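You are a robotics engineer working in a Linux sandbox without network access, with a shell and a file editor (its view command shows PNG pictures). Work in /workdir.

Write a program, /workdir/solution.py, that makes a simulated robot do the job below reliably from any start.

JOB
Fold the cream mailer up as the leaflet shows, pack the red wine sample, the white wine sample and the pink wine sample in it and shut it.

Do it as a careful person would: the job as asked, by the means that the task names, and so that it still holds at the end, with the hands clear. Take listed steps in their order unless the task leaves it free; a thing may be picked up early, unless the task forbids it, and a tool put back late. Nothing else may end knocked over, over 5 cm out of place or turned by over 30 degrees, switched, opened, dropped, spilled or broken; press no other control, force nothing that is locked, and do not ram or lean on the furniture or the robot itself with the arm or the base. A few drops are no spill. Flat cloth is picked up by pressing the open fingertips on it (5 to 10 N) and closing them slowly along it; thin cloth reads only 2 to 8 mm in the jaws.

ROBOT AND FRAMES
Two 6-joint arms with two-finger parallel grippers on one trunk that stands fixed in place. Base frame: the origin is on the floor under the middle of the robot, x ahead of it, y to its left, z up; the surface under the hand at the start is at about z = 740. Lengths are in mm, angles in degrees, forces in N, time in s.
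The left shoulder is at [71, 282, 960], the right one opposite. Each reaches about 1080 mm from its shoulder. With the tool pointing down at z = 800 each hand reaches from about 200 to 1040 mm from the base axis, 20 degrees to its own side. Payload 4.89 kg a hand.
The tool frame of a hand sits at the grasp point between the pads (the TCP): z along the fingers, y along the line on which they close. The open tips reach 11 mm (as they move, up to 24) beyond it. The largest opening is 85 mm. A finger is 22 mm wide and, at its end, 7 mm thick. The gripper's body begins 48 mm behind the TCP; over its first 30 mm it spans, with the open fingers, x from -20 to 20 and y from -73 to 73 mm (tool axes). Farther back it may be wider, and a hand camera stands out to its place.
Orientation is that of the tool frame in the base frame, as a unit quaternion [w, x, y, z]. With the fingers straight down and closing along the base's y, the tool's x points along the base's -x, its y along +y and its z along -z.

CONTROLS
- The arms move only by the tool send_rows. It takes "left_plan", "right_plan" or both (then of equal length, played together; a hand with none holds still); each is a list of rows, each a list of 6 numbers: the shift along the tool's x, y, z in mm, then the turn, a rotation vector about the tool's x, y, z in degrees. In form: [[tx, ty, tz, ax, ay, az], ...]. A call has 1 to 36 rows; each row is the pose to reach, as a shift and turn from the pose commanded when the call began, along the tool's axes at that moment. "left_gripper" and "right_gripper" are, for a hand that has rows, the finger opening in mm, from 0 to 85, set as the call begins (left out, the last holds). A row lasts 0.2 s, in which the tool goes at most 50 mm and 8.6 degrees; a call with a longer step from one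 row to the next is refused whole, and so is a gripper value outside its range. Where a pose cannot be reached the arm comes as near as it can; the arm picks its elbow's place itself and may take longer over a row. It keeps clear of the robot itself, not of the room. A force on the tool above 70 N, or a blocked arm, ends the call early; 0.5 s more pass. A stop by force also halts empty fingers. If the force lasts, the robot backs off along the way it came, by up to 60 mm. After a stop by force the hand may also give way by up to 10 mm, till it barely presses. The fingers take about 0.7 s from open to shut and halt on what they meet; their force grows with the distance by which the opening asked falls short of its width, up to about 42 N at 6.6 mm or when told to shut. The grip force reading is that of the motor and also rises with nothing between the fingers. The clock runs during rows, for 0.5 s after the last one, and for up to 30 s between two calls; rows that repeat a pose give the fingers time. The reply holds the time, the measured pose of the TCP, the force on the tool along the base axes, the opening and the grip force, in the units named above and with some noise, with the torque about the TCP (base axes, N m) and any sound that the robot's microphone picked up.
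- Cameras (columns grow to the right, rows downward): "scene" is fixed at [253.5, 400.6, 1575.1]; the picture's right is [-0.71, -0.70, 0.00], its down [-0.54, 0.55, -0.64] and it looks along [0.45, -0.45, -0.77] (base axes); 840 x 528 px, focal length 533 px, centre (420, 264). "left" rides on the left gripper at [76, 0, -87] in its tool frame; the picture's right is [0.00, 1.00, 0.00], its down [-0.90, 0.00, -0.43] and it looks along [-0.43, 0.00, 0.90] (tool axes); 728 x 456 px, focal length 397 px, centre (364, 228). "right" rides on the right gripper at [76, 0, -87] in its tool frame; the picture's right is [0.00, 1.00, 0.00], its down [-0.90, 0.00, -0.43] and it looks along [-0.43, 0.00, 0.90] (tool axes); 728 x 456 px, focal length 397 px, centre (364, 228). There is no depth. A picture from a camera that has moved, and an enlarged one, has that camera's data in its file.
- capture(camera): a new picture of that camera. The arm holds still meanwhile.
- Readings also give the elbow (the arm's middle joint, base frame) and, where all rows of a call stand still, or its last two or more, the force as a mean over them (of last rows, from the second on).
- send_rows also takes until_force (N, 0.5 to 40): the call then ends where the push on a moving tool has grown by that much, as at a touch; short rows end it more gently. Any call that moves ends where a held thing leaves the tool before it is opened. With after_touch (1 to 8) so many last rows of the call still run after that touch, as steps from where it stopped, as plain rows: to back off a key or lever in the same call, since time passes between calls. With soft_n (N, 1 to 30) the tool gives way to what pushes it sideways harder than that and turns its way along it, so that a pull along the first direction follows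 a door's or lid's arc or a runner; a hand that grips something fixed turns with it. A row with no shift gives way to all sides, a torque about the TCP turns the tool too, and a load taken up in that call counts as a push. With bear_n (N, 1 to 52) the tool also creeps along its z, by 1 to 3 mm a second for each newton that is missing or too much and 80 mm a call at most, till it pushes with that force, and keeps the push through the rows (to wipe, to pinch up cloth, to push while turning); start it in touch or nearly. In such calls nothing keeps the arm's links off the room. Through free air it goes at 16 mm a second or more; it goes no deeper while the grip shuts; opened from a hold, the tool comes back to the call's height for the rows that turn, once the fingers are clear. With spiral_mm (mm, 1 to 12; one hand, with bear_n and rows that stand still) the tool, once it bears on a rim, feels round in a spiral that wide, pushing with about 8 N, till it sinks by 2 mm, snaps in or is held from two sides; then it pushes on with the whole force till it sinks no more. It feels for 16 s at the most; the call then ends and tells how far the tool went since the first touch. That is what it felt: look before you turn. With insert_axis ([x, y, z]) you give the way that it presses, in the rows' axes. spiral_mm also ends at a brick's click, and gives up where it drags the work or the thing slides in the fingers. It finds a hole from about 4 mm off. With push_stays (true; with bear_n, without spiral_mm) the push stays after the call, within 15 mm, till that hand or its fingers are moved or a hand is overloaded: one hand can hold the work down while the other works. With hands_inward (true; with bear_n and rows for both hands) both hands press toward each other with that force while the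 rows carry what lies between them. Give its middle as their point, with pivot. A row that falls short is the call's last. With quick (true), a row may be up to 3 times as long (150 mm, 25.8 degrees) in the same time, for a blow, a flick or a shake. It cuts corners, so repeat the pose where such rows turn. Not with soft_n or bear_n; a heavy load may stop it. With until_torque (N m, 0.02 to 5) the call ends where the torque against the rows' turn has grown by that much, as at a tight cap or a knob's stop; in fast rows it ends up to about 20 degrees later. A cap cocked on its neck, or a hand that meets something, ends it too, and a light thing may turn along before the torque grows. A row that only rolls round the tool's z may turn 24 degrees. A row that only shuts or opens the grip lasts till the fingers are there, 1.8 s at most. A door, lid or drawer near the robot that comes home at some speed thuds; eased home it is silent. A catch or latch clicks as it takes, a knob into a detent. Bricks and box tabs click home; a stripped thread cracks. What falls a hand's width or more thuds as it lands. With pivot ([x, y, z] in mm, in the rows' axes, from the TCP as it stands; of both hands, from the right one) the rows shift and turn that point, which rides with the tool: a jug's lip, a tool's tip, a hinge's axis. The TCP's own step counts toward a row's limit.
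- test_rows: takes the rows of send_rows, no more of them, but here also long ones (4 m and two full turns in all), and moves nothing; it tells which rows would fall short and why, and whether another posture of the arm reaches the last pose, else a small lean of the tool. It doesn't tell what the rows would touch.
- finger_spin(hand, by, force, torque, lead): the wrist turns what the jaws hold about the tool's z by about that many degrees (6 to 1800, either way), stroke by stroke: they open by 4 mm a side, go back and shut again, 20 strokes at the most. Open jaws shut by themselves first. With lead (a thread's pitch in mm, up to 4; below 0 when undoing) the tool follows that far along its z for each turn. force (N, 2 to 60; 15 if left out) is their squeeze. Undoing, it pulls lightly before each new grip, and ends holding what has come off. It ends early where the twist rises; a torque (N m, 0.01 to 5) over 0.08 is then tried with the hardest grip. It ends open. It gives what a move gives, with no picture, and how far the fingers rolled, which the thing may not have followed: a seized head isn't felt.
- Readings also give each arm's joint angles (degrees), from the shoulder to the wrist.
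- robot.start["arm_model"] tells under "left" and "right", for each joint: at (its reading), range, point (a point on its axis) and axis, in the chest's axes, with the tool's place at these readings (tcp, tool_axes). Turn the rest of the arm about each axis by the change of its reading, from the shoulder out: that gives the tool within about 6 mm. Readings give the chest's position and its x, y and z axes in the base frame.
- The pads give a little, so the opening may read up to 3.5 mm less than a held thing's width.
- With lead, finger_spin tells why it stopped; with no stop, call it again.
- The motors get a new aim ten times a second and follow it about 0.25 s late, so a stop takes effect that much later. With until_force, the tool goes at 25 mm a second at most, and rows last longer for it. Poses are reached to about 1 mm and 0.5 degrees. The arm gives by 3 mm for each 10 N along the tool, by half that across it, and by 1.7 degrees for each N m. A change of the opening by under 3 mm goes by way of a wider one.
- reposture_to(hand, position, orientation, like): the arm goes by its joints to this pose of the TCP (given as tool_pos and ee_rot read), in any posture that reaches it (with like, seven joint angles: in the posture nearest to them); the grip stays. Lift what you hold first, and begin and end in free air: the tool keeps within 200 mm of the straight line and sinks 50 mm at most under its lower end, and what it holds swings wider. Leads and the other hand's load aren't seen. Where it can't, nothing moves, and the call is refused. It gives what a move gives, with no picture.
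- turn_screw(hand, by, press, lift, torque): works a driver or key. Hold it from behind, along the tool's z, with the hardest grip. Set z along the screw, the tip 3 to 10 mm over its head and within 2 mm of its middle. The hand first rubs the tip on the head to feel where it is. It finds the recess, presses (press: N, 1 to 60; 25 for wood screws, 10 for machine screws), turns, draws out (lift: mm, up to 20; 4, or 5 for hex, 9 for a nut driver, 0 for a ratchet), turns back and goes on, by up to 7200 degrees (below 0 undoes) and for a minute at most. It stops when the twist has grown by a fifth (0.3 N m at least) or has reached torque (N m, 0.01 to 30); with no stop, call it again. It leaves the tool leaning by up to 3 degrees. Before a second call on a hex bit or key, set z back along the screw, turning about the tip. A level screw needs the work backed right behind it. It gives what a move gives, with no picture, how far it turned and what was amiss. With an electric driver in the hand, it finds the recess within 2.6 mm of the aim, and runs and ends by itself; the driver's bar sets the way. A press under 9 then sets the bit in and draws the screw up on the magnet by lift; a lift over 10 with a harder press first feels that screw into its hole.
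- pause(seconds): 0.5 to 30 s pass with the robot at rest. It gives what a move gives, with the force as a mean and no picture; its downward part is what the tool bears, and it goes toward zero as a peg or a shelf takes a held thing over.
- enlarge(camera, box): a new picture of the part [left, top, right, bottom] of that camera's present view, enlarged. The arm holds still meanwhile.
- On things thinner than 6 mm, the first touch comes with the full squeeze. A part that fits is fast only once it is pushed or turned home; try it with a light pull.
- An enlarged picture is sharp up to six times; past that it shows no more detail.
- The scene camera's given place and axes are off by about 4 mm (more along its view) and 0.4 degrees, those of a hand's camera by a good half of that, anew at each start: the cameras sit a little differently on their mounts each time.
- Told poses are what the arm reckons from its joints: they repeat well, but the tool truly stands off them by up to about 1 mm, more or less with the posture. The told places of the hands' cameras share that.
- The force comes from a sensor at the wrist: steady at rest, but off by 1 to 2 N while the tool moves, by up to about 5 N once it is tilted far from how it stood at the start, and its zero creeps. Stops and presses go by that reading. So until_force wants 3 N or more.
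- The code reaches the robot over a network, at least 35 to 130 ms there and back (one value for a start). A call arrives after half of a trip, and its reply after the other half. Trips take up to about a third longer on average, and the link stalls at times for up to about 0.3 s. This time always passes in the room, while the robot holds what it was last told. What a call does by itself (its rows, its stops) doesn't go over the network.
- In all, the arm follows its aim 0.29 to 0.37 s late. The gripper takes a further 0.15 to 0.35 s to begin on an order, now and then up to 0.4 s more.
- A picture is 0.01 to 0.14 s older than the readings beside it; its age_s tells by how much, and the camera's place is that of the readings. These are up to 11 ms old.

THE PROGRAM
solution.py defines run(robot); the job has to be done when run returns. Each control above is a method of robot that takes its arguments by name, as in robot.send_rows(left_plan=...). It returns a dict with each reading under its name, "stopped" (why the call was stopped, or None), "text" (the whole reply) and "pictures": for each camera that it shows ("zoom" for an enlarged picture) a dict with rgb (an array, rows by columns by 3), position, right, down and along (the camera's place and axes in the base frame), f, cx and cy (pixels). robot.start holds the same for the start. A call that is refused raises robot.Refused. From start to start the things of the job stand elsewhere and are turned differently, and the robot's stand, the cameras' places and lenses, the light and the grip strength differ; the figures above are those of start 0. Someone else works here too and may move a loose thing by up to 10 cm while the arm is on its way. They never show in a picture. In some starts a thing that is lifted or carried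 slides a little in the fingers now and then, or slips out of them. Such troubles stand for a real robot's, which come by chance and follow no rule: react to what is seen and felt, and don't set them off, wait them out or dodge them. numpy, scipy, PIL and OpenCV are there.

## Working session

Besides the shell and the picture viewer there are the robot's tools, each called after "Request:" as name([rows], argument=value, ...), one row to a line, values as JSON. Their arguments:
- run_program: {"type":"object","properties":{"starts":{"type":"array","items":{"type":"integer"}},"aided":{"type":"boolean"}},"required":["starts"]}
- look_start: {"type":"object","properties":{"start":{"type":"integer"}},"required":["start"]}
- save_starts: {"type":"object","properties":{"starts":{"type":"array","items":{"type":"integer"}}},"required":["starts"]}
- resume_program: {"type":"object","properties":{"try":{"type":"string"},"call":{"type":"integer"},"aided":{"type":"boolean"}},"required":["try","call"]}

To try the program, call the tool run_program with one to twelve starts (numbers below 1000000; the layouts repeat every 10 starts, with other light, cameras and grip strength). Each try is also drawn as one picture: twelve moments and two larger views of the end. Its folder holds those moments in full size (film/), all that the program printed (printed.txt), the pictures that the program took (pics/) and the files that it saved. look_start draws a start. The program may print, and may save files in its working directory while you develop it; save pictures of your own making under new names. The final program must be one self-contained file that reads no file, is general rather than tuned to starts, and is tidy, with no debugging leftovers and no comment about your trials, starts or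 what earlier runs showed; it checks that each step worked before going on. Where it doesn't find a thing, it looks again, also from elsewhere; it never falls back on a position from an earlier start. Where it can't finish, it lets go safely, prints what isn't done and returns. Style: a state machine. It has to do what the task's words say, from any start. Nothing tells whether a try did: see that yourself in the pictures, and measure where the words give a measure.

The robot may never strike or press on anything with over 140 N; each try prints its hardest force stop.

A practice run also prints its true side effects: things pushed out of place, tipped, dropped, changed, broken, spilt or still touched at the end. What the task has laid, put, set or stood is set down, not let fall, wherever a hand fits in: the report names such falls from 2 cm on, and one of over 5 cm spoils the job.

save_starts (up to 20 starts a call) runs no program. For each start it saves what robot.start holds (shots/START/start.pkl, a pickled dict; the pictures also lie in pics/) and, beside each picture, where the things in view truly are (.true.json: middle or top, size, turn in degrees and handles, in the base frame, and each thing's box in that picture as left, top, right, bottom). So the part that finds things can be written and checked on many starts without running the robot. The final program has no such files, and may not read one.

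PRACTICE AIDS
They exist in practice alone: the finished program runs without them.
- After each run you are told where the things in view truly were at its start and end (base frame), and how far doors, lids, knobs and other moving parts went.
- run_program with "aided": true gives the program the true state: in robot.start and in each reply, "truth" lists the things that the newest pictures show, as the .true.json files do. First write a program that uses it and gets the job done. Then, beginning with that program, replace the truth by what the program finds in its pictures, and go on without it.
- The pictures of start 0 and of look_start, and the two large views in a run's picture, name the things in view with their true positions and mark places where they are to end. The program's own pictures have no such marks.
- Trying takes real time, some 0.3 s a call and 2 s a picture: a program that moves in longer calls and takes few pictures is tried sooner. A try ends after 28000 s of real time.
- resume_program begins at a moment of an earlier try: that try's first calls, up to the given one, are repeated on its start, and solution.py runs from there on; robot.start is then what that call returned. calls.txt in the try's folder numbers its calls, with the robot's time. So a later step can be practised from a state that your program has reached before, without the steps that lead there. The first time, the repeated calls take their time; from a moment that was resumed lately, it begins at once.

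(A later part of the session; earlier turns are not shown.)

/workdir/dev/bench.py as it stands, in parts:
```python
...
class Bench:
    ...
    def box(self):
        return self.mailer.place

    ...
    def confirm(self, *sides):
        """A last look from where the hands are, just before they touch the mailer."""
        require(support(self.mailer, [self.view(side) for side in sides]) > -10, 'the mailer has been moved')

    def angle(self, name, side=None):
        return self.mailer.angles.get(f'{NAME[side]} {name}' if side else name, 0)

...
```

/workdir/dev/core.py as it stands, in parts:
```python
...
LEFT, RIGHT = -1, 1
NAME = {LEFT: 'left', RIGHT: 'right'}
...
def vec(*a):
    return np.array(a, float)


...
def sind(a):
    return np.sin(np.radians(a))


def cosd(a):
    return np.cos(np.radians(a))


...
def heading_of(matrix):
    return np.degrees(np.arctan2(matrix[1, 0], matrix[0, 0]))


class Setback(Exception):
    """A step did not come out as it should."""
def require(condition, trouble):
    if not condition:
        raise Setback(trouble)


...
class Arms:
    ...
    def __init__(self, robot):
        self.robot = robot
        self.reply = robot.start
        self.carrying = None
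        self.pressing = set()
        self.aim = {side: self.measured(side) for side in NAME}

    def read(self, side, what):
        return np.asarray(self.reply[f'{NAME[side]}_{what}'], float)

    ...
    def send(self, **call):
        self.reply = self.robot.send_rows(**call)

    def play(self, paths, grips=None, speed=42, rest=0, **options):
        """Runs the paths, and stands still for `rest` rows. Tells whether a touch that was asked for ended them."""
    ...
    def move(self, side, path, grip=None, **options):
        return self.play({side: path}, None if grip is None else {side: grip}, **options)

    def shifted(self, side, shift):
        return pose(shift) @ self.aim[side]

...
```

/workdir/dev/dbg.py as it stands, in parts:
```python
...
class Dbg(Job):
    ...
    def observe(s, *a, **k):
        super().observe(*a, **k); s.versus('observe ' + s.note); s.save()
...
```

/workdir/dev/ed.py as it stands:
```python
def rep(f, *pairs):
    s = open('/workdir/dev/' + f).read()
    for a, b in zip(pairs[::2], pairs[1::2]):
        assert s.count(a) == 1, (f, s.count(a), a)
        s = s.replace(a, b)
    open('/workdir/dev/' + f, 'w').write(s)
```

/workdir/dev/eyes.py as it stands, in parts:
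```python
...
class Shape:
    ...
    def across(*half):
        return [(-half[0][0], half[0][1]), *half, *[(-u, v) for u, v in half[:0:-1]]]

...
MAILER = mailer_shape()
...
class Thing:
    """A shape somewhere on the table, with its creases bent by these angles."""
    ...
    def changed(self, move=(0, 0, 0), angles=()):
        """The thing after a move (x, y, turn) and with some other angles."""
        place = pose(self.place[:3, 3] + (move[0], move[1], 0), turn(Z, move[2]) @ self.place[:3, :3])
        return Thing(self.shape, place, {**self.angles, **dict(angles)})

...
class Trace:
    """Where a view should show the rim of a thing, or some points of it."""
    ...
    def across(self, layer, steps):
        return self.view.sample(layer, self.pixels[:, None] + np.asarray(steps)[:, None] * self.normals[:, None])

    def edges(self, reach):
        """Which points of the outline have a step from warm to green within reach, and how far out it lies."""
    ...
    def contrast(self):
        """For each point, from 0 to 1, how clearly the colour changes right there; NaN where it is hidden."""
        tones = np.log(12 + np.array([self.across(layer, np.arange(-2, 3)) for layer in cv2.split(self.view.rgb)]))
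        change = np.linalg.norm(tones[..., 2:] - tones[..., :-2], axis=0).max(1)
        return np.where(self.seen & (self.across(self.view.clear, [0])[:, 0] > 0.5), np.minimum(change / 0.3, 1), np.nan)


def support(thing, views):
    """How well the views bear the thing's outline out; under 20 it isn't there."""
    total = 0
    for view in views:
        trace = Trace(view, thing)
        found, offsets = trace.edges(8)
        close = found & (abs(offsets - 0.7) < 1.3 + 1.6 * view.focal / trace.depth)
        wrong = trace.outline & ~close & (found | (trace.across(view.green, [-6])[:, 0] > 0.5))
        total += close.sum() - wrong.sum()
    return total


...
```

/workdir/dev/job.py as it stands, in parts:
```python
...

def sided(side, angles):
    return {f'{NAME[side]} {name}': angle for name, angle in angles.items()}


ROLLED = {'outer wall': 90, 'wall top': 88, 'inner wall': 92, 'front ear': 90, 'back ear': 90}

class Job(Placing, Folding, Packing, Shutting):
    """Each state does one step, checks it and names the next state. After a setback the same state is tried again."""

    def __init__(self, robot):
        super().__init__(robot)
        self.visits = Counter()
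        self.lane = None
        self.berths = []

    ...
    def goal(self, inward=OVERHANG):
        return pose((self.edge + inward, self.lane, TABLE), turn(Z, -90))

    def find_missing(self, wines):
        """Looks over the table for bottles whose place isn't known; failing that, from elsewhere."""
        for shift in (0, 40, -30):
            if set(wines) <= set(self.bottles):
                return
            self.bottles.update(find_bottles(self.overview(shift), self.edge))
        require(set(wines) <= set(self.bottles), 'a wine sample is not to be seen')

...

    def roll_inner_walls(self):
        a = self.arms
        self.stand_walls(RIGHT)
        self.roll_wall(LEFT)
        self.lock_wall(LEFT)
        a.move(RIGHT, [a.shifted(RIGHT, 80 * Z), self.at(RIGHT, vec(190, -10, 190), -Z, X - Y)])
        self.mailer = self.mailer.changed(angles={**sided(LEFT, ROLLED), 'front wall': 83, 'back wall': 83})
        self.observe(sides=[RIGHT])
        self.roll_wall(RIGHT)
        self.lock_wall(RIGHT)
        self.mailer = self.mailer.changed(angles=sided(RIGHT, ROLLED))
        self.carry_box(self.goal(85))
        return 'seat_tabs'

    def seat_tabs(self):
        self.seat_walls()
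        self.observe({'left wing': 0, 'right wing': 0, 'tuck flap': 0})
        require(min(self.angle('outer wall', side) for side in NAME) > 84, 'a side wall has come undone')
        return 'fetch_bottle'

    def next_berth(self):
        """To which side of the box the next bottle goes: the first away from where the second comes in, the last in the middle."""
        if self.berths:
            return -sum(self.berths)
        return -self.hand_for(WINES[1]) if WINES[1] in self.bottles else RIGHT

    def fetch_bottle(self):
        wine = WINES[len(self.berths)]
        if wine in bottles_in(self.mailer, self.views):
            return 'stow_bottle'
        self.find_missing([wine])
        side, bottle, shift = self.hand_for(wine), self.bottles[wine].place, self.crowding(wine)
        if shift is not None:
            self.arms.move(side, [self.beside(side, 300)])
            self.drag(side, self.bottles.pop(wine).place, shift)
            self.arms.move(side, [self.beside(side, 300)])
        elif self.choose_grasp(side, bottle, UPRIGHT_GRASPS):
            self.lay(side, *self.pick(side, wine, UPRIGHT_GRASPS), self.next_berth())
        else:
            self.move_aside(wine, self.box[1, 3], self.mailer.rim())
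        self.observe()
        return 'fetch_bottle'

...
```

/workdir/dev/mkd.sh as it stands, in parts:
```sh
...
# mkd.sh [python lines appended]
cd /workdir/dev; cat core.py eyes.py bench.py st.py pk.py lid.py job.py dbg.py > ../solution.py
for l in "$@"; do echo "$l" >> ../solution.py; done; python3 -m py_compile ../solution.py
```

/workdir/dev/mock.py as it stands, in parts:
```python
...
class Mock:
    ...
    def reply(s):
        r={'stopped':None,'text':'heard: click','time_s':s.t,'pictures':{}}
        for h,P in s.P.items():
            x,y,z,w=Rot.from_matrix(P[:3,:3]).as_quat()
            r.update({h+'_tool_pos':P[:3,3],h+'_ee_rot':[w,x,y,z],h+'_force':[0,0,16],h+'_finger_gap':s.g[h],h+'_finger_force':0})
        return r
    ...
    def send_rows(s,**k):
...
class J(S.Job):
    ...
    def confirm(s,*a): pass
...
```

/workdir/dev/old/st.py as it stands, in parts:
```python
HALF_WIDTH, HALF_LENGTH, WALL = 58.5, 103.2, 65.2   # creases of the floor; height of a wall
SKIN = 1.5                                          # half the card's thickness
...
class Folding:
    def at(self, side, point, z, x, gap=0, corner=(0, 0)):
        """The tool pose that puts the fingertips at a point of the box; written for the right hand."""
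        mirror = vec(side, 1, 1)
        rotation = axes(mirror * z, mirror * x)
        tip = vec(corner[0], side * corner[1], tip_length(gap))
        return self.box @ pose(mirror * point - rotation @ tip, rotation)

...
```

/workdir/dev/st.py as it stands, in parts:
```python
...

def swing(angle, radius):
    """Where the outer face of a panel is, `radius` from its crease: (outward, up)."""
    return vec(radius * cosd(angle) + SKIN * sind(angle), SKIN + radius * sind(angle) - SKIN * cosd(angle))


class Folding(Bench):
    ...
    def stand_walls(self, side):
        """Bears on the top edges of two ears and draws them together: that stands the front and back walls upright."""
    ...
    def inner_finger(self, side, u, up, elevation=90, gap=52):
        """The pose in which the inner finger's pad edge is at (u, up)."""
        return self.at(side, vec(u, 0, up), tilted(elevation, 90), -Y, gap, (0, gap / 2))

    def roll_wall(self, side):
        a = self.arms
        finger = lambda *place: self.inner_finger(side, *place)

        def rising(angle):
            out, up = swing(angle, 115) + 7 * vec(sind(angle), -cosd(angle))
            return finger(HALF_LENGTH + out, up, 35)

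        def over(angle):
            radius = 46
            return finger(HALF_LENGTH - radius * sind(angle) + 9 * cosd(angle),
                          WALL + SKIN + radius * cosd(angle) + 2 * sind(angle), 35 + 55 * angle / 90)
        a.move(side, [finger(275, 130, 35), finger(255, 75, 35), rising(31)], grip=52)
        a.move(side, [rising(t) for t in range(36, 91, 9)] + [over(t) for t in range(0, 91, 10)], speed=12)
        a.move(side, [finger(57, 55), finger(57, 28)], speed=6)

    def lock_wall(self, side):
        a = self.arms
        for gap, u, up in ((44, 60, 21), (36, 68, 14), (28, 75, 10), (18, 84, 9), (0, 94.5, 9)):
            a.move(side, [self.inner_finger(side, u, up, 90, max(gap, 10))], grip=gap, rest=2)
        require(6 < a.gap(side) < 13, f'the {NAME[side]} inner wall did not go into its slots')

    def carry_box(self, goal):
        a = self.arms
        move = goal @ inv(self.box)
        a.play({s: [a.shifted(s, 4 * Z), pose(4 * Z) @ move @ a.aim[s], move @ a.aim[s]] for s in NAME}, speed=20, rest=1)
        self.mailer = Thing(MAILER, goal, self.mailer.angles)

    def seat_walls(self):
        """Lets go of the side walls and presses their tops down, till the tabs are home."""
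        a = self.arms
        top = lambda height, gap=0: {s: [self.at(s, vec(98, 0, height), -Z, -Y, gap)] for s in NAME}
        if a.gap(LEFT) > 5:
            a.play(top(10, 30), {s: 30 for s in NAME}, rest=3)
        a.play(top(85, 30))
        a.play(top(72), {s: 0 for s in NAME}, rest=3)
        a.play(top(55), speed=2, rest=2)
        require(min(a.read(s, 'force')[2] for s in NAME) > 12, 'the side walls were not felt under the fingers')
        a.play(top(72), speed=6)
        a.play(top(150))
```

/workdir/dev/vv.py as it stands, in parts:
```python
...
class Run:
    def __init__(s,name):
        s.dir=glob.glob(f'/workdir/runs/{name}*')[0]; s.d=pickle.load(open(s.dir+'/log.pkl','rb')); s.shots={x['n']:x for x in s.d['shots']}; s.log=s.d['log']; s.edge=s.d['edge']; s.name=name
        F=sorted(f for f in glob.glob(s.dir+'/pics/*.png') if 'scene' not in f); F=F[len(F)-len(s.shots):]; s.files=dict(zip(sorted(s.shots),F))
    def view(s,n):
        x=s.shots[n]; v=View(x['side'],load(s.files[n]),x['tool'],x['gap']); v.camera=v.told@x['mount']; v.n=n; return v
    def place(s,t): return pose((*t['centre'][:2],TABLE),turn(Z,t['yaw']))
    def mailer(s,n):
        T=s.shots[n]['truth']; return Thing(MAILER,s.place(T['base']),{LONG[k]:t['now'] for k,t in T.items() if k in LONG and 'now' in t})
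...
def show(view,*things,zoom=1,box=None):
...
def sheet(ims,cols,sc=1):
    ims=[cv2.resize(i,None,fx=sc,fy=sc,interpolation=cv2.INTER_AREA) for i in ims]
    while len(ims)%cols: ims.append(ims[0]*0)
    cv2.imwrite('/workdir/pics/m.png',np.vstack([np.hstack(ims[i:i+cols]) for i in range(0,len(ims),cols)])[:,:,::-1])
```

```bash
cd /workdir/dev; cat > t.py <<'E'
from ed import rep
rep('core.py', """        self.pressing = set()
""", """        self.pressing = set()
        self.clicks = 0
""", """        self.reply = self.robot.send_rows(**call)
""", """        self.reply = self.robot.send_rows(**call)
        self.clicks += self.reply['text'].count('click')
""")
s=open('st.py').read()
i=s.index("    def roll_wall(self, side):"); j=s.index("    def carry_box")
s=s[:i]+'''    def roll_wall(self, side):
        """Stands a side wall up and rolls its inner half over the ears, down into the box."""
        a = self.arms
        finger = lambda *place: self.inner_finger(side, *place)

        def rising(angle):
            out, up = swing(angle, 115) + 7 * vec(sind(angle), -cosd(angle))
            return finger(HALF_LENGTH + out, up, 35)

        def over(angle):
            radius = 46
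            return finger(HALF_LENGTH - radius * sind(angle) + 9 * cosd(angle),
                          WALL + SKIN + radius * cosd(angle) + 2 * sind(angle), 35 + 55 * angle / 90)

        def cupping(angle, elevation):
            out, up = swing(angle, 55) + 52 * vec(-sind(elevation), cosd(elevation))
            return finger(HALF_LENGTH + 3 + out, up, elevation)
        if self.angle('inner wall', side) < 30:
            start, path = rising(31), [rising(t) for t in range(36, 91, 9)] + [over(t) for t in range(0, 91, 10)]
        else:
            start, path = finger(165, 75, 35), [cupping(t, 35) for t in range(42, 91, 12)] + [cupping(90, e) for e in range(46, 91, 11)]
        a.move(side, [finger(275, 130, 35), finger(255, 75, 35), start], grip=52)
        a.move(side, path, speed=12)
        a.move(side, [finger(57, 55), finger(57, 28)], speed=6)

    def lock_wall(self, side):
        """Pinches the inner wall against the outer one and bears down, till its tabs click into their slots. Keeps hold."""
        a = self.arms
        pinch = lambda height: self.inner_finger(side, 94.5, height, 90, 10)
        clicks = a.clicks
        for _ in range(3):
            for gap, u, up in ((44, 60, 21), (36, 68, 14), (28, 75, 10), (18, 84, 9)):
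                a.move(side, [self.inner_finger(side, u, up, 90, gap)], grip=gap, rest=2)
            a.move(side, [pinch(9)], grip=0, rest=2)
            for grip in (None, 7.5):
                if a.clicks == clicks and a.gap(side) < 13:
                    a.move(side, [pinch(-1)], grip=grip, speed=2, rest=2)
            if a.clicks > clicks:
                a.move(side, [pinch(8)], grip=0, speed=3)
                self.mailer = self.mailer.changed(angles={**sided(side, ROLLED), 'front wall': 85, 'back wall': 85})
                return
        raise Setback(f'the {NAME[side]} inner wall does not click into its slots')

    def over_wall(self, side, height, gap=0):
        return self.at(side, vec(100 if gap else 98, 0, height), -Z, -Y, gap)

    def grasp_wall(self, side):
        a = self.arms
        a.move(side, [self.over_wall(side, 150, 30)], grip=30, rest=1)
        self.confirm(-side)
        require(not a.move(side, [self.over_wall(side, 80, 30)]) and not a.move(side, [self.over_wall(side, 10, 30)], until_force=8),
                'the fingers met something beside the wall')
        a.move(side, [a.aim[side]], grip=0)
        require(6 < a.gap(side) < 13, f'the {NAME[side]} wall is not in the fingers')

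'''+s[j:]
open('st.py','w').write(s)
rep('st.py', """        require(not a.move(side, [self.over_wall(side, 80, 30)]) and not a.move(side, [self.over_wall(side, 10, 30)], until_force=8),
                'the fingers met something beside the wall')
""", """        a.move(side, [self.over_wall(side, 80, 30)])
        require(not a.move(side, [self.over_wall(side, 10, 30)], until_force=8), 'the fingers met something beside the wall')
""", """{s: [self.at(s, vec(98, 0, height), -Z, -Y, gap)] for s in NAME}""", """{s: [self.over_wall(s, height, gap)] for s in NAME}""",
"""def swing(angle, radius):""", """ROLLED = {'outer wall': 90, 'wall top': 83, 'inner wall': 97, 'front ear': 90, 'back ear': 90}
SPRUNG = {'outer wall': 49, 'wall top': 39, 'inner wall': 68, 'front ear': 82, 'back ear': 82}


def sided(side, angles):
    return {f'{NAME[side]} {name}': angle for name, angle in angles.items()}


def swing(angle, radius):""")
s=open('job.py').read()
i=s.index("def sided("); j=s.index("class Job")
s=s[:i]+s[j:]
i=s.index("    def roll_inner_walls(self):"); j=s.index("    def next_berth")
s=s[:i]+'''    def roll_inner_walls(self):
        """One hand rolls a wall while the other holds the box: first by the far ears, then by the wall that is made."""
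        a = self.arms
        unmade = lambda: [side for side in NAME if self.angle('outer wall', side) < 75]
        if self.visits['roll_inner_walls'] > 1:
            for side in unmade():
                self.observe(sided(side, SPRUNG))
        for side in set(NAME) - set(unmade()):
            self.grasp_wall(side)
        if len(unmade()) == 2:
            self.stand_walls(RIGHT)
            self.roll_wall(LEFT)
            self.lock_wall(LEFT)
            a.move(RIGHT, [a.shifted(RIGHT, 80 * Z), self.at(RIGHT, vec(190, -10, 190), -Z, X - Y)])
        for side in unmade():
            self.observe(sides=[side])
            self.roll_wall(side)
            self.lock_wall(side)
        self.carry_box(self.goal(85))
        return 'seat_tabs'

    def seat_tabs(self):
        self.seat_walls()
        self.observe({'left wing': 0, 'right wing': 0, 'tuck flap': 0})
        require(min(self.angle('outer wall', side) for side in NAME) > 84, 'a side wall has come undone')
        return 'fetch_bottle'

'''+s[j:]
open('job.py','w').write(s)
E
python3 t.py; cat > t.py <<'E'
from vv import *
r=Run('036_start11'); print([ (n,x['who']) for n,x in r.shots.items() if n>165 and n<240])
ims=[]
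for n,x in r.shots.items():
    if x['who']=='confirm' and 170<n<240:
        v=r.view(n); m=Thing(MAILER,*x['mailer']); print(n,support(m,[v]),m.place[:3,3],heading_of(m.place),x['truth']['base']['centre'],x['truth']['base']['yaw'],{k:round(a) for k,a in m.angles.items()}); ims.append(show(v,m))
sheet(ims[:4],2)
E
python3 t.py
```

```text
[(166, 'observe'), (171, 'pick'), (173, 'pick'), (181, 'observe'), (182, 'observe'), (184, 'overview'), (185, 'overview'), (187, 'overview'), (188, 'overview'), (190, 'overview'), (191, 'overview'), (196, 'pick'), (198, 'pick'), (204, 'slid'), (205, 'confirm'), (210, 'observe'), (211, 'observe'), (213, 'overview'), (214, 'overview'), (216, 'overview'), (217, 'overview'), (219, 'overview'), (220, 'overview'), (225, 'pick'), (227, 'pick'), (233, 'slid'), (234, 'confirm'), (239, 'observe')]
205 -31 [691.  -49.3 740. ] -89.88543171118813 [692.0, -50.0, 741.0] -90.0 {'back wall': 84, 'lid': 0, 'front wall': 84, 'left front ear': 90, 'left back ear': 90, 'right front ear': 90, 'right back ear': 90, 'right outer wall': 92, 'right inner wall': 92, 'left outer wall': 90, 'left inner wall': 92, 'left wall top': 88, 'right wall top': 88, 'left wing': 0, 'right wing': 0, 'tuck flap': 0}
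234 -44 [691.1 -49.8 740. ] -89.96027970999904 [692.0, -50.0, 741.0] -90.0 {'back wall': 84, 'lid': 0, 'front wall': 84, 'left front ear': 90, 'left back ear': 90, 'right front ear': 90, 'right back ear': 90, 'right outer wall': 92, 'right inner wall': 92, 'left outer wall': 89, 'left inner wall': 92, 'left wall top': 88, 'right wall top': 88, 'left wing': 0, 'right wing': 0, 'tuck flap': 0}
```

View /workdir/pics/m.png

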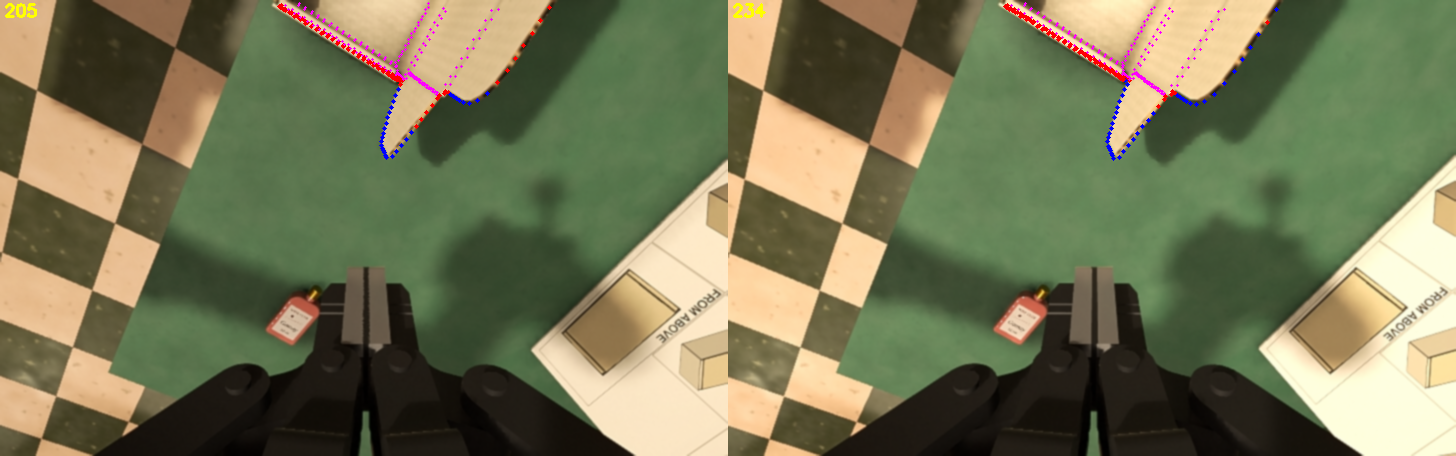

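```bash
cd /workdir/dev; cat > t.py <<'E'
from vv import *
def sup(thing, view, slack, reach):
    trace = Trace(view, thing)
    found, offsets = trace.edges(reach)
    close = found & (abs(offsets - 0.7) < 1.3 + slack * view.focal / trace.depth)
    wrong = trace.outline & ~close & (found | (trace.across(view.green, [-reach+2])[:, 0] > 0.5))
    return close.sum(), wrong.sum()
rng=np.random.default_rng(0); rows=[]
for name in ('036_start11','036_start12','036_start14','036_start17','036_start18'):
    r=Run(name)
    for n,x in r.shots.items():
        if x['who']=='confirm':
            v=r.view(n); m=Thing(MAILER,*x['mailer']); o=[]
            for slack,reach in ((1.6,8),(3.5,12)):
                o+=[sup(m,v,slack,reach)]
                for d in (12,25,60):
                    a=rng.uniform(0,360); o+=[sup(m.changed((d*cosd(a),d*sind(a),0)),v,slack,reach)]
            rows.append((name,n,o))
R=np.array([[ (c-w) for c,w in o] for _,_,o in rows])
for k in range(8): print(k,np.percentile(R[:,k],[0,3,10,25,50,75,90,97,100]))
for (name,n,o),rr in zip(rows,R):
    if rr[0]<30 or rr[4]<30: print(name,n,[tuple(map(int,p)) for p in o])
R=np.array([[ c/(c+w+1e-9) for c,w in o] for _,_,o in rows])
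for k in range(8): print(k,np.percentile(100*R[:,k],[0,3,10,25,50,75,90,97,100]))
E
python3 t.py
```

```text
0 [-50.  -43.9  27.3  45.5  76.5 172.  205.1 227.9 229. ]
1 [-230.  -190.9 -159.   -74.   -36.   -21.8   -3.8    6.9   45. ]
2 [-188.  -151.  -111.7  -85.5  -33.   -11.    -3.4    3.    52. ]
3 [-134.  -124.  -112.6  -71.8  -45.   -18.8   -4.4    0.     1. ]
4 [-12.   41.   44.   62.2  80.  181.  206.8 231.  232. ]
5 [-189.  -171.9 -109.2  -60.   -37.   -11.     4.5   14.    32. ]
6 [-200.  -195.8 -147.7  -85.2  -34.   -10.8    2.6   14.9   48. ]
7 [-186.  -146.  -115.6  -68.5  -48.   -23.    -7.8   -0.     6. ]
036_start11 205 [(44, 75), (2, 26), (2, 98), (2, 116), (80, 39), (19, 9), (1, 94), (0, 63)]
036_start11 234 [(46, 90), (5, 10), (0, 25), (0, 18), (94, 42), (22, 85), (11, 7), (6, 60)]
036_start11 263 [(42, 74), (2, 15), (2, 11), (0, 42), (52, 64), (54, 22), (8, 3), (0, 84)]
036_start11 292 [(46, 93), (13, 12), (0, 91), (2, 5), (98, 41), (2, 59), (4, 78), (1, 101)]
036_start11 321 [(44, 94), (0, 23), (17, 72), (0, 70), (95, 43), (3, 71), (4, 77), (54, 75)]
036_start11 350 [(44, 77), (83, 38), (0, 23), (7, 110), (95, 26), (35, 51), (43, 28), (2, 117)]
036_start14 55 [(33, 12), (1, 41), (1, 17), (0, 0), (45, 0), (13, 5), (1, 35), (1, 24)]
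0 [ 31.9  33.8  73.2  92.   97.6  99.1  99.7 100.  100. ]
1 [ 0.   0.   0.   4.  13.7 29.7 44.  59.9 68.6]
2 [ 0.   0.   0.   0.   4.4 17.1 44.  51.4 71. ]
3 [  0.    0.    0.    0.    0.    3.5  12.1  28.5 100. ]
4 [ 44.8  68.8  97.4  99.3 100.  100.  100.  100.  100. ]
5 [ 1.6  3.3  8.3 19.2 29.7 42.5 59.8 76.2 85. ]
6 [ 0.   0.   0.   2.   7.3 31.  60.2 72.7 83.3]
7 [ 0.   0.   0.   0.   3.7 13.4 25.3 41.8 66.7]
```

```bash
cd /workdir/dev; cat > t.py <<'E'
from ed import rep
rep('eyes.py', '''def support(thing, views):
    """How well the views bear the thing's outline out; under 20 it isn't there."""
''', '''def support(thing, views, slack=1.6, doubt=1):
    """How well the views bear the thing's outline out, to within `slack` mm; under 20 it isn't there."""
''', "trace.edges(8)", "trace.edges(round(5 + 2 * slack))", "1.3 + 1.6 * view.focal", "1.3 + slack * view.focal", "trace.across(view.green, [-6])", "trace.across(view.green, [-3 - 2 * slack])", "close.sum() - wrong.sum()", "close.sum() - doubt * wrong.sum()")
rep('bench.py', "[self.view(side) for side in sides]) > -10,", "[self.view(side) for side in sides], 3.5, 2) >= 0,")
rep('job.py', """        self.find_missing([wine])
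""", """        if wine not in self.bottles:
            self.find_missing([wine])
            self.observe()
""")
E
python3 t.py; cd ../runs; grep -E "observe s|==|!!" 036_start18/trace.txt | tail -22 | sed -e 's/ l[fb]e=[^ ]*//g; s/ r[fb]e=[^ ]*//g; s/ [lr][oi]w=[^ ]*//g; s/ [lr]wt=[^ ]*//g' | cut -c1-200; grep -E "close_lid|back_box" 036_start18/trace.txt | sed -e 's/  */ /g' | cut -c1-200;  grep -E "observe s|==|!!" 036_start14/trace.txt | tail -26 | sed -e 's/ l[fb]e=[^ ]*//g; s/ r[fb]e=[^ ]*//g; s/ [lr][oi]w=[^ ]*//g; s/ [lr]wt=[^ ]*//g' | cut -c1-200;  grep -E "close_lid|back_box" 036_start14/trace.txt | head -22| sed -e 's/  */ /g' | cut -c1-200
```

```text
#268 observe s392 0.9s box [687.2   3.6] -89.6 err [-1.8  1.6] 0.4 bw=84/84 fw=89/87 lid=0/-1 lw=44/86 rw=0/-0 tf=0/0
#268 !! SETBACK the left wing is not folded in []
#271 observe s434 0.7s box [687.1   3.3] -89.7 err [-1.9  1.3] 0.3 bw=84/84 fw=88/87 lid=0/-1 lw=44/86 rw=0/-0 tf=0/0
#271 == fold_wings (930 s real)
#283 observe s403 1.1s box [688.2   3.9] -89.7 err [-1.8  1.9] 0.3 bw=84/84 fw=89/87 lid=0/0 lw=44/90 rw=0/-0 tf=0/-1
#283 !! SETBACK the left wing is not folded in []
#286 observe s393 0.6s box [688.    3.8] -89.7 err [-2.   1.8] 0.3 bw=84/84 fw=89/87 lid=0/0 lw=44/90 rw=0/-0 tf=0/-1
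#286 == fold_wings (981 s real)
#298 observe s382 1.1s box [688.4   3.7] -89.6 err [-1.6  1.7] 0.4 bw=85/84 fw=89/87 lid=0/1 lw=65/92 rw=0/-0 tf=0/-1
#298 !! SETBACK the left wing is not folded in []
#301 observe s385 0.8s box [688.5   3.7] -89.6 err [-1.5  1.7] 0.4 bw=85/84 fw=89/87 lid=0/1 lw=65/92 rw=0/-0 tf=0/-1
#301 == fold_wings (1034 s real)
#313 observe s376 0.9s box [687.6   5. ] -89.6 err [-1.4  2. ] 0.4 bw=85/84 fw=89/86 lid=0/1 lw=76/94 rw=0/-0 tf=0/-1
#325 observe s367 1.0s box [682.8   4.8] -89.6 err [-2.2  1.8] 0.4 bw=85/84 fw=89/86 lid=0/1 lw=76/94 rw=44/88 tf=0/0
#325 !! SETBACK the right wing is not folded in []
#328 observe s398 0.7s box [683.    4.9] -89.6 err [-2.   1.9] 0.4 bw=85/84 fw=89/86 lid=0/1 lw=76/94 rw=43/88 tf=0/0
#328 == fold_wings (1132 s real)
#340 observe s386 1.2s box [681.7   3.5] -89.5 err [-1.3  1.5] 0.5 bw=85/84 fw=89/86 lid=0/1 lw=76/94 rw=87/92 tf=0/-1
#340 == fold_tuck_flap (1181 s real)
#353 observe s410 1.2s box [680.5   2.3] -89.6 err [-1.5  0.3] 0.4 bw=85/84 fw=88/86 lid=0/2 lw=76/94 rw=87/92 tf=48/47
#353 == shut_lid (1235 s real)
#368 observe s211 1.1s box [668.7   1.3] -89.7 err [-1.3  0.3] 0.3 bw=84/86 fw=88/86 lid=96/84 lw=75/94 rw=87/92 tf=82/92
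#345 t=652 back_box | l[-19.7 74.9 199.3] F[ 1.6 1. -1.7] g2.9 | r*[21.5 89. 45.8] F[2.5 2.6 2.9] g0.0 
#346 t=654 back_box | l[-19.6 74.9 199.3] F[ 1.2 0.6 -1.5] g2.9 | r*[21.4 76. 45. ] F[2. 2.4 2.4] g0.0 
#354 t=672 close_lid | l*[ 0.6 83.3 278.8] F[ 0.2 -0.4 -0.3] g35.9 | r[189.5 -29.9 309.6] F[0.6 0.8 0.7] g0.0 
#356 t=675 back_box | l[ 0.3 83.4 279.2] F[ 1.4 -0.1 -0.2] g35.9 | r*[21.2 89.1 45.6] F[2. 2.6 2.3] g0.0 
#357 t=677 back_box | l[ 0.5 83.5 279.2] F[ 0.9 -0.1 0.1] g35.9 | r*[21.4 76.2 45.6] F[2.1 3.2 2.7] g0.0 
#358 t=678 close_lid | l*[ 0.4 83.6 209.6] F[0.9 0.3 0.3] g35.9 | r[21.2 76. 45.6] F[2. 2.8 2.8] g0.0 
#359 t=680 close_lid | l*[ -0.2 33. 163.8] F[ 0.2 -1.1 6.2] g36.4 | r[21.2 75.9 45.7] F[2.1 2.5 2.1] g0.0 
#360 t=685 close_lid | l*[ 0.2 -32. 84.8] F[-1.7 -3.9 2.6] g36.4 | r[21.6 76.7 45.8] F[2.3 5.4 2.6] g0.0 
#361 t=686 close_lid | l*[ 0.6 -35.1 96.1] F[ 1.1 -0.1 -0.3] g35.9 | r[21.3 76. 45.5] F[1.5 2.6 2.2] g0.0 
#362 t=691 close_lid | l*[ 1. -43. 77.9] F[ 1.2 3.5 16.4] g40.0 | r[21.3 75.8 45.7] F[1.7 2.6 2.1] g0.0 
#363 t=692 close_lid | l*[ 0.5 -46.8 82. ] F[ 0.7 -0.5 2.9] g35.9 | r[21.3 76. 45.6] F[1.9 2.5 2.2] g0.0 ['stopped in row 3 (left hand): the held thing left the tool; the commanded pose is now the mea
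#364 t=694 close_lid | l*[ 0.4 -45.4 82.2] F[ 2.5 -0.9 3.1] g36.9 | r*[21.3 75.9 45.6] F[2. 2.6 2.3] g0.0 
#365 t=696 close_lid | l*[ 0.2 -45.7 200.8] F[ 1.2 0.2 -0.2] g35.9 | r*[187.1 99.9 88. ] F[1.7 2.7 2.2] g0.0 
#292 observe s327 1.5s box [693.1  21.4] -90.9 err [0.1 1.4] -0.9 bw=84/84 fw=84/84 lid=0/0 lw=87/86 rw=87/87 tf=0/-0
#292 == fold_tuck_flap (1022 s real)
#305 observe s318 1.0s box [694.4  20.8] -91.6 err [0.4 1.8] -0.6 bw=85/84 fw=84/84 lid=0/2 lw=87/86 rw=87/87 tf=48/49
#305 == shut_lid (1082 s real)
#319 observe s334 1.1s box [692.4  20.4] -92.2 err [-0.6  0.4] -0.2 bw=81/84 fw=84/84 lid=91/97 lw=87/89 rw=87/89 tf=82/82
#319 !! SETBACK the lid does not stay shut []
#322 observe s320 0.8s box [692.2  20.2] -92.3 err [-0.8  0.2] -0.3 bw=81/84 fw=84/84 lid=91/97 lw=87/89 rw=87/89 tf=82/82
#322 == shut_lid (1134 s real)
#336 observe s406 1.1s box [696.8  19.2] -92.1 err [-1.2  0.2] -0.1 bw=88/90 fw=89/90 lid=86/91 lw=87/89 rw=87/89 tf=89/88
#336 !! SETBACK the lid does not stay shut []
#339 observe s405 0.6s box [697.   19.4] -92.1 err [-1.   0.4] -0.1 bw=88/90 fw=89/90 lid=85/91 lw=87/89 rw=87/89 tf=90/88
#339 == shut_lid (1185 s real)
#353 observe s401 1.0s box [700.5  19.5] -92.0 err [-0.5  0.5] -0.0 bw=88/90 fw=89/90 lid=86/91 lw=87/89 rw=87/89 tf=90/88
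#353 !! SETBACK the lid does not stay shut []
#356 observe s386 0.6s box [700.5  19.2] -92.1 err [-0.5  0.2] -0.1 bw=87/90 fw=89/90 lid=85/91 lw=87/89 rw=87/89 tf=89/88
#356 == shut_lid (1225 s real)
#370 observe s404 1.0s box [703.4  19.2] -92.0 err [-0.6  0.2] 0.0 bw=87/90 fw=89/90 lid=85/91 lw=87/89 rw=87/89 tf=89/88
#370 !! SETBACK the lid does not stay shut []
#373 observe s380 0.6s box [703.5  19.5] -92.0 err [-0.5  0.5] 0.0 bw=88/90 fw=89/90 lid=85/91 lw=87/89 rw=87/89 tf=90/88
#373 == shut_lid (1263 s real)
#387 observe s402 1.0s box [706.5  19.4] -91.9 err [-0.5  0.4] 0.1 bw=87/90 fw=89/90 lid=85/91 lw=87/89 rw=87/89 tf=89/88
#387 !! SETBACK the lid does not stay shut []
#390 observe s356 0.6s box [706.5  19.2] -92.0 err [-0.5  0.2] 0.0 bw=87/90 fw=89/90 lid=85/91 lw=87/89 rw=87/89 tf=89/88
#390 == shut_lid (1303 s real)
#404 observe s412 1.5s box [709.2  19.1] -92.0 err [-0.8  0.1] 0.0 bw=88/90 fw=89/90 lid=85/91 lw=87/89 rw=87/89 tf=90/88
#404 !! SETBACK the lid does not stay shut []
#297 t=547 back_box | l[-20.8 78.3 198.7] F[-2.8 1.1 -0.2] g2.9 | r*[21. 89.4 44.3] F[-0.7 1.7 -0.9] g0.0 
#298 t=549 back_box | l[-20.8 78.4 198.7] F[-3.1 0.5 -0.3] g2.9 | r*[21.4 77.1 44.8] F[-1. 1.5 -0.5] g0.0 
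#306 t=570 close_lid | l*[ -1. 84. 278.8] F[-1.3 0.1 0.4] g35.9 | r[190.4 -24.5 308.7] F[-1. 0.2 0.7] g0.0 
#308 t=574 back_box | l[ -0.9 84. 278.9] F[-0.4 0.2 0.3] g35.9 | r*[20.5 89.4 44.4] F[-0.4 1.5 -1. ] g0.0 
#309 t=575 back_box | l[ -1.1 84.1 279. ] F[-1.1 -0. 0. ] g35.9 | r*[20.6 76.3 44.9] F[-0.9 1.8 -1. ] g0.0 
#310 t=577 close_lid | l*[ 0.2 84.9 208.6] F[-1. 0.3 0.8] g35.9 | r[20.6 76.2 44.7] F[-0.6 1.8 -0.6] g0.0 
#311 t=580 close_lid | l*[ 0.9 34.2 164.4] F[-0.4 -0.5 6.8] g36.4 | r[20.6 76.1 44.8] F[-0.9 1.5 -1.2] g0.0 
#312 t=584 close_lid | l*[ 0.3 -30.6 84.1] F[-1.3 -3.8 1.7] g36.4 | r[20.9 77. 45.1] F[-0.7 4. -0.6] g0.0 
#313 t=586 close_lid | l*[ 0.8 -34.7 96.2] F[-0.9 -0.3 1.3] g35.9 | r[20.5 76.1 45.1] F[-1. 0.9 -0.7] g0.0 
#314 t=589 close_lid | l*[ 0.3 -45.1 69.9] F[-0.3 0.2 3.6] g35.9 | r[20.6 76.1 45.1] F[-1.3 1.1 -0.9] g0.0 
#315 t=591 close_lid | l*[ 0.3 -45.3 81.1] F[-1.1 0.1 0.6] g35.9 | r[20.6 76.1 45.1] F[-1.2 1.4 -0.8] g0.0 
#316 t=593 close_lid | l*[ 0.4 -45.8 201.6] F[-1.8 0.3 1. ] g35.9 | r*[185.8 100.6 86.7] F[-1.4 1.5 -0.7] g0.0 
#323 t=601 close_lid | l*[ 0.6 -51.2 137.6] F[-1.5 -0.3 -0.3] g35.9 | r[190.5 -20.8 308.8] F[-1. -0.2 0.6] g0.0 
#325 t=606 back_box | l[ 0.4 -51. 137.3] F[-0.5 0.9 0. ] g35.9 | r*[21.9 92.4 44.5] F[-1. 0.9 -1.1] g0.0 
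#326 t=608 back_box | l[ 0.3 -51. 137.3] F[-0.7 0.2 0.9] g35.9 | r*[21.1 79.8 44.9] F[-0.9 1.1 -1.1] g0.0 
#327 t=610 close_lid | l*[ -0. -52. 66.5] F[-1.4 0.4 -0.1] g35.9 | r[21.1 79.7 44.9] F[-1.2 1.4 -1.4] g0.0 
#328 t=613 close_lid | l*[ -0.4 -12.8 118. ] F[-1.9 -3.7 0.8] g36.4 | r[22. 80.8 43.7] F[ 0.1 4.9 -3.9] g0.0 
#329 t=615 close_lid | l*[ 0.2 -28.1 83.7] F[-3.5 -8.7 1.2] g36.9 | r[22.8 82.4 45.1] F[ 0.5 9.9 -0.7] g0.0 
#330 t=617 close_lid | l*[ 0.8 -30.4 95.9] F[-1.2 -0.6 0.3] g35.9 | r[21.3 79.5 45. ] F[-0.9 1.4 -1. ] g0.0 
#331 t=621 close_lid | l*[ 0.5 -41.2 69.3] F[-1.5 -0.2 2.6] g35.9 | r[21.3 79.4 45. ] F[-1.4 1.1 -1. ] g0.0 
#332 t=622 close_lid | l*[ 0.6 -41.1 80.7] F[-1.3 -0.1 1.1] g35.9 | r[21.3 79.5 44.9] F[-1.2 1.4 -1. ] g0.0 
#333 t=624 close_lid | l*[ 0.5 -41.4 200.4] F[-0.8 -0.4 1. ] g35.9 | r*[186.2 103.1 86.3] F[-1.1 1.5 -1.1] g0.0 
```

```bash
cd /workdir/dev; cat > t.py <<'E'
from vv import *
r=Run('036_start18'); ims=[]
L=[l for l in r.log if l['views'][-1] in(268,368)]
for l in L:
    m=Thing(MAILER,*l['found']); V=[r.view(n) for n in l['views']]; t=r.mailer(l['views'][-1])
    print(support(m,V),support(t,V))
    for v in V: ims.append(show(v,m))
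sheet(ims,2)
E
python3 t.py
```

```text
392 325
211 246
```

View /workdir/pics/m.png

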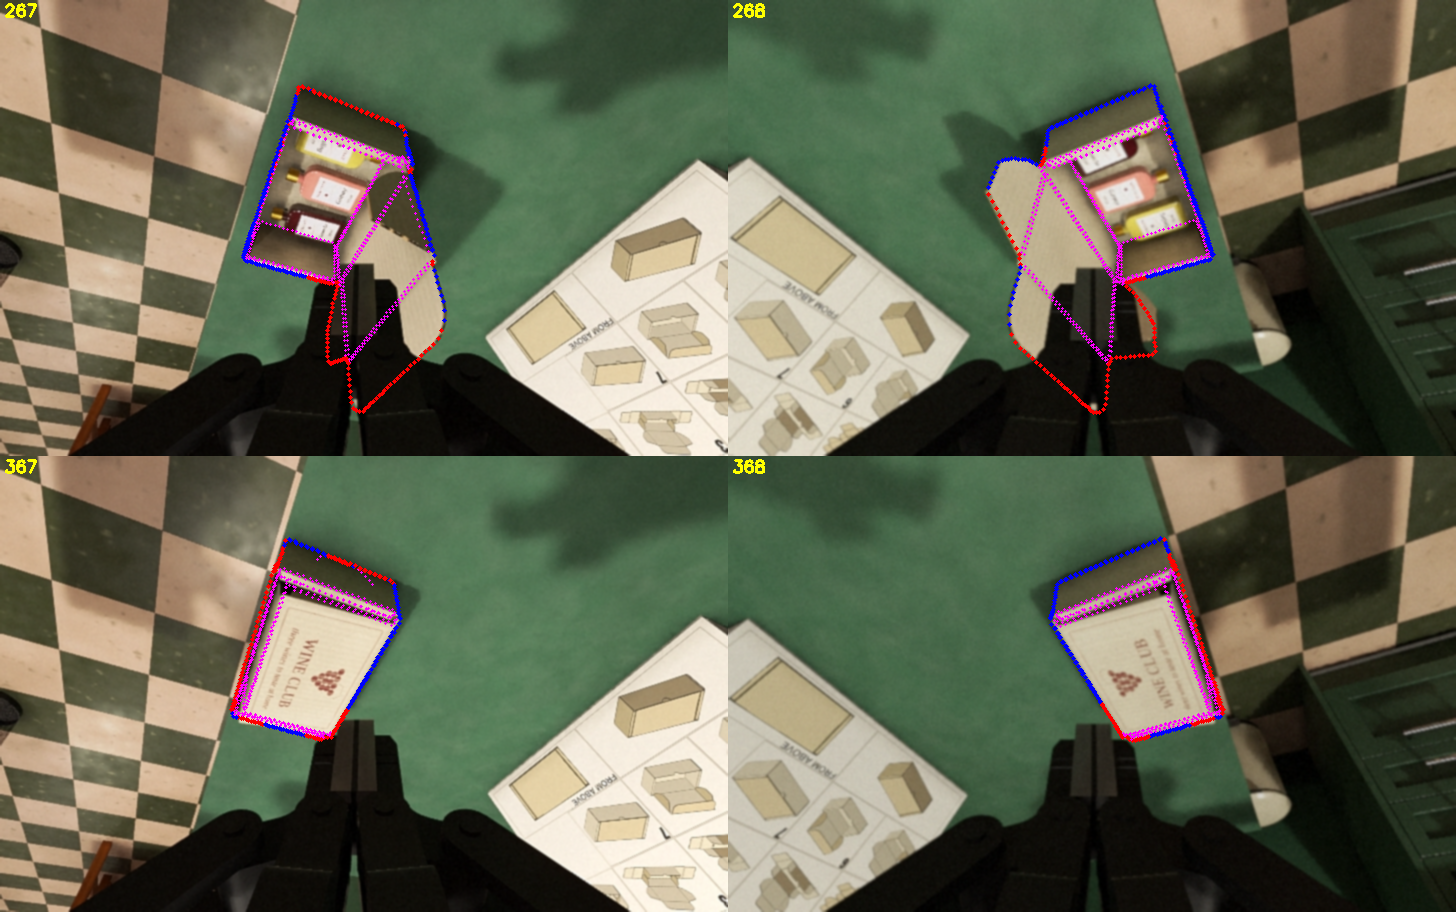

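```bash
cd /workdir/dev; cat > t.py <<'E'
from vv import *
import os
def clarity(g,V,name): return sum(np.nansum(Trace(v,g,(g.shape.moved_by==name).any(1)).contrast()-0.4) for v in V)
for d in sorted(glob.glob('/workdir/runs/03[0-6]*')):
    if not os.path.exists(d+'/log.pkl'): continue
    try: r=Run(d.split('/')[-1])
    except Exception as e: continue
    seen=set()
    for l in r.log:
        T=l['truth']
        if 'lw' not in T or len(l['views'])<2 or T['liw']['now']<80 or T['riw']['now']<80: continue
        key=tuple(round(T[k]['now']/4) for k in('lw','rw','lid','tf','bw'))
        if key in seen: continue
        seen.add(key); m=Thing(MAILER,*l['found']); V=[r.view(n) for n in l['views']]
        if T['lid']['now']<30:
            o=''
            for k,n in(('lw','left wing'),('rw','right wing')):
                c={a:clarity(m.changed(angles={n:a}),V,n) for a in range(0,104,2)}
                b=max((a for a in c if a>=70),key=c.get); b0=max((a for a in c if a<70),key=c.get)
                o+=f" {k} true {T[k]['now']:.0f} best {b}:{c[b]:.1f} low {b0}:{c[b0]:.1f} |"
            print(r.name,l['views'],o)
        else:
            bw=[x for x in r.log if x['truth']['lid']['now']<30]
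            m=m.changed(angles={'back wall':T['bw']['now'],'front wall':T['fw']['now'],'tuck flap':85})
            c={a:clarity(m.changed(angles={'lid':180-T['bw']['now']-a}),V,'lid') for a in range(-4,30,2)}
            print(r.name,l['views'],'OPEN true',round(180-T['bw']['now']-T['lid']['now']),{a:round(x) for a,x in c.items()})
E
python3 t.py
```

```text
031_start9 [230, 231]  lw true 0 best 70:0.0 low 0:0.0 | rw true 1 best 70:0.0 low 0:0.0 |
032_start9 [230, 231]  lw true 0 best 88:-6.0 low 4:16.7 | rw true 1 best 70:-5.6 low 4:16.6 |
033_start9 [230, 231]  lw true 0 best 96:-5.9 low 4:17.0 | rw true 1 best 70:-5.2 low 4:17.3 |
033_start9 [332, 333]  lw true 87 best 84:17.8 low 40:11.1 | rw true 1 best 96:0.2 low 4:16.9 |
033_start9 [344, 345]  lw true 87 best 82:17.7 low 40:12.5 | rw true 86 best 82:15.4 low 40:10.7 |
033_start9 [357, 358]  lw true 87 best 82:18.0 low 40:13.1 | rw true 86 best 82:13.3 low 38:12.8 |
033_start9 [374, 375] OPEN true 41 {-4: 8, -2: 21, 0: 20, 2: 9, 4: 7, 6: -1, 8: -1, 10: -13, 12: -22, 14: -31, 16: -39, 18: -44, 20: -46, 22: -43, 24: -43, 26: -43, 28: -45}
033_start9 [394, 395] OPEN true 39 {-4: 8, -2: 5, 0: 3, 2: -4, 4: 2, 6: -3, 8: -7, 10: -17, 12: -29, 14: -34, 16: -39, 18: -39, 20: -42, 22: -39, 24: -41, 26: -42, 28: -39}
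033_start9 [434, 435] OPEN true 37 {-4: 16, -2: 13, 0: 7, 2: 11, 4: 7, 6: 1, 8: -11, 10: -17, 12: -18, 14: -21, 16: -21, 18: -22, 20: -27, 22: -26, 24: -23, 26: -28, 28: -35}
033_start9 [474, 475] OPEN true 34 {-4: 28, -2: 34, 0: 41, 2: 33, 4: 17, 6: 8, 8: 5, 10: 2, 12: -1, 14: 1, 16: 0, 18: -4, 20: 1, 22: 1, 24: 3, 26: 6, 28: 13}
035_start9 [384, 385] OPEN true -1 {-4: 137, -2: 164, 0: 150, 2: 131, 4: 108, 6: 82, 8: 22, 10: 17, 12: 8, 14: 18, 16: -1, 18: -19, 20: -45, 22: -60, 24: -56, 26: -44, 28: -45}
036_start11 [165, 166]  lw true 0 best 72:-5.6 low 4:17.1 | rw true 1 best 86:-4.3 low 4:16.7 |
036_start14 [190, 191]  lw true 0 best 70:-1.9 low 4:16.9 | rw true -0 best 72:-1.7 low 2:17.0 |
036_start14 [279, 280]  lw true 86 best 82:16.8 low 40:11.9 | rw true -0 best 78:1.5 low 2:16.4 |
036_start14 [291, 292]  lw true 86 best 82:16.4 low 40:12.3 | rw true 87 best 86:14.6 low 40:7.0 |
036_start14 [304, 305]  lw true 86 best 84:14.8 low 40:12.3 | rw true 87 best 88:13.6 low 38:7.1 |
036_start14 [318, 319] OPEN true -1 {-4: 147, -2: 181, 0: 189, 2: 176, 4: 159, 6: 127, 8: 102, 10: 52, 12: -1, 14: -11, 16: -8, 18: -22, 20: -22, 22: -36, 24: -44, 26: -36, 28: -30}
036_start14 [335, 336] OPEN true -1 {-4: 155, -2: 155, 0: 172, 2: 131, 4: 114, 6: 86, 8: 53, 10: 15, 12: -22, 14: -36, 16: -45, 18: -48, 20: -57, 22: -72, 24: -79, 26: -68, 28: -58}
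036_start18 [178, 179]  lw true 0 best 70:-1.0 low 0:17.4 | rw true -0 best 100:-3.7 low 0:16.9 |
036_start18 [205, 206]  lw true 0 best 70:-1.5 low 0:16.6 | rw true -0 best 70:-1.1 low 0:16.7 |
036_start18 [267, 268]  lw true 86 best 86:14.3 low 40:14.2 | rw true -0 best 70:0.2 low 0:16.7 |
036_start18 [282, 283]  lw true 90 best 90:14.0 low 40:14.1 | rw true -0 best 70:0.6 low 0:16.3 |
036_start18 [297, 298]  lw true 92 best 94:14.2 low 38:11.3 | rw true -0 best 70:1.4 low 0:16.2 |
036_start18 [324, 325]  lw true 94 best 94:15.1 low 38:13.2 | rw true 88 best 84:9.3 low 38:8.5 |
036_start18 [339, 340]  lw true 94 best 94:14.4 low 38:13.4 | rw true 92 best 86:10.1 low 40:11.8 |
036_start18 [352, 353]  lw true 94 best 90:16.1 low 38:13.9 | rw true 92 best 86:10.7 low 40:10.7 |
036_start18 [367, 368] OPEN true 10 {-4: 123, -2: 148, 0: 150, 2: 152, 4: 138, 6: 147, 8: 176, 10: 178, 12: 133, 14: 76, 16: 26, 18: 17, 20: 11, 22: 4, 24: -9, 26: -28, 28: -42}
```

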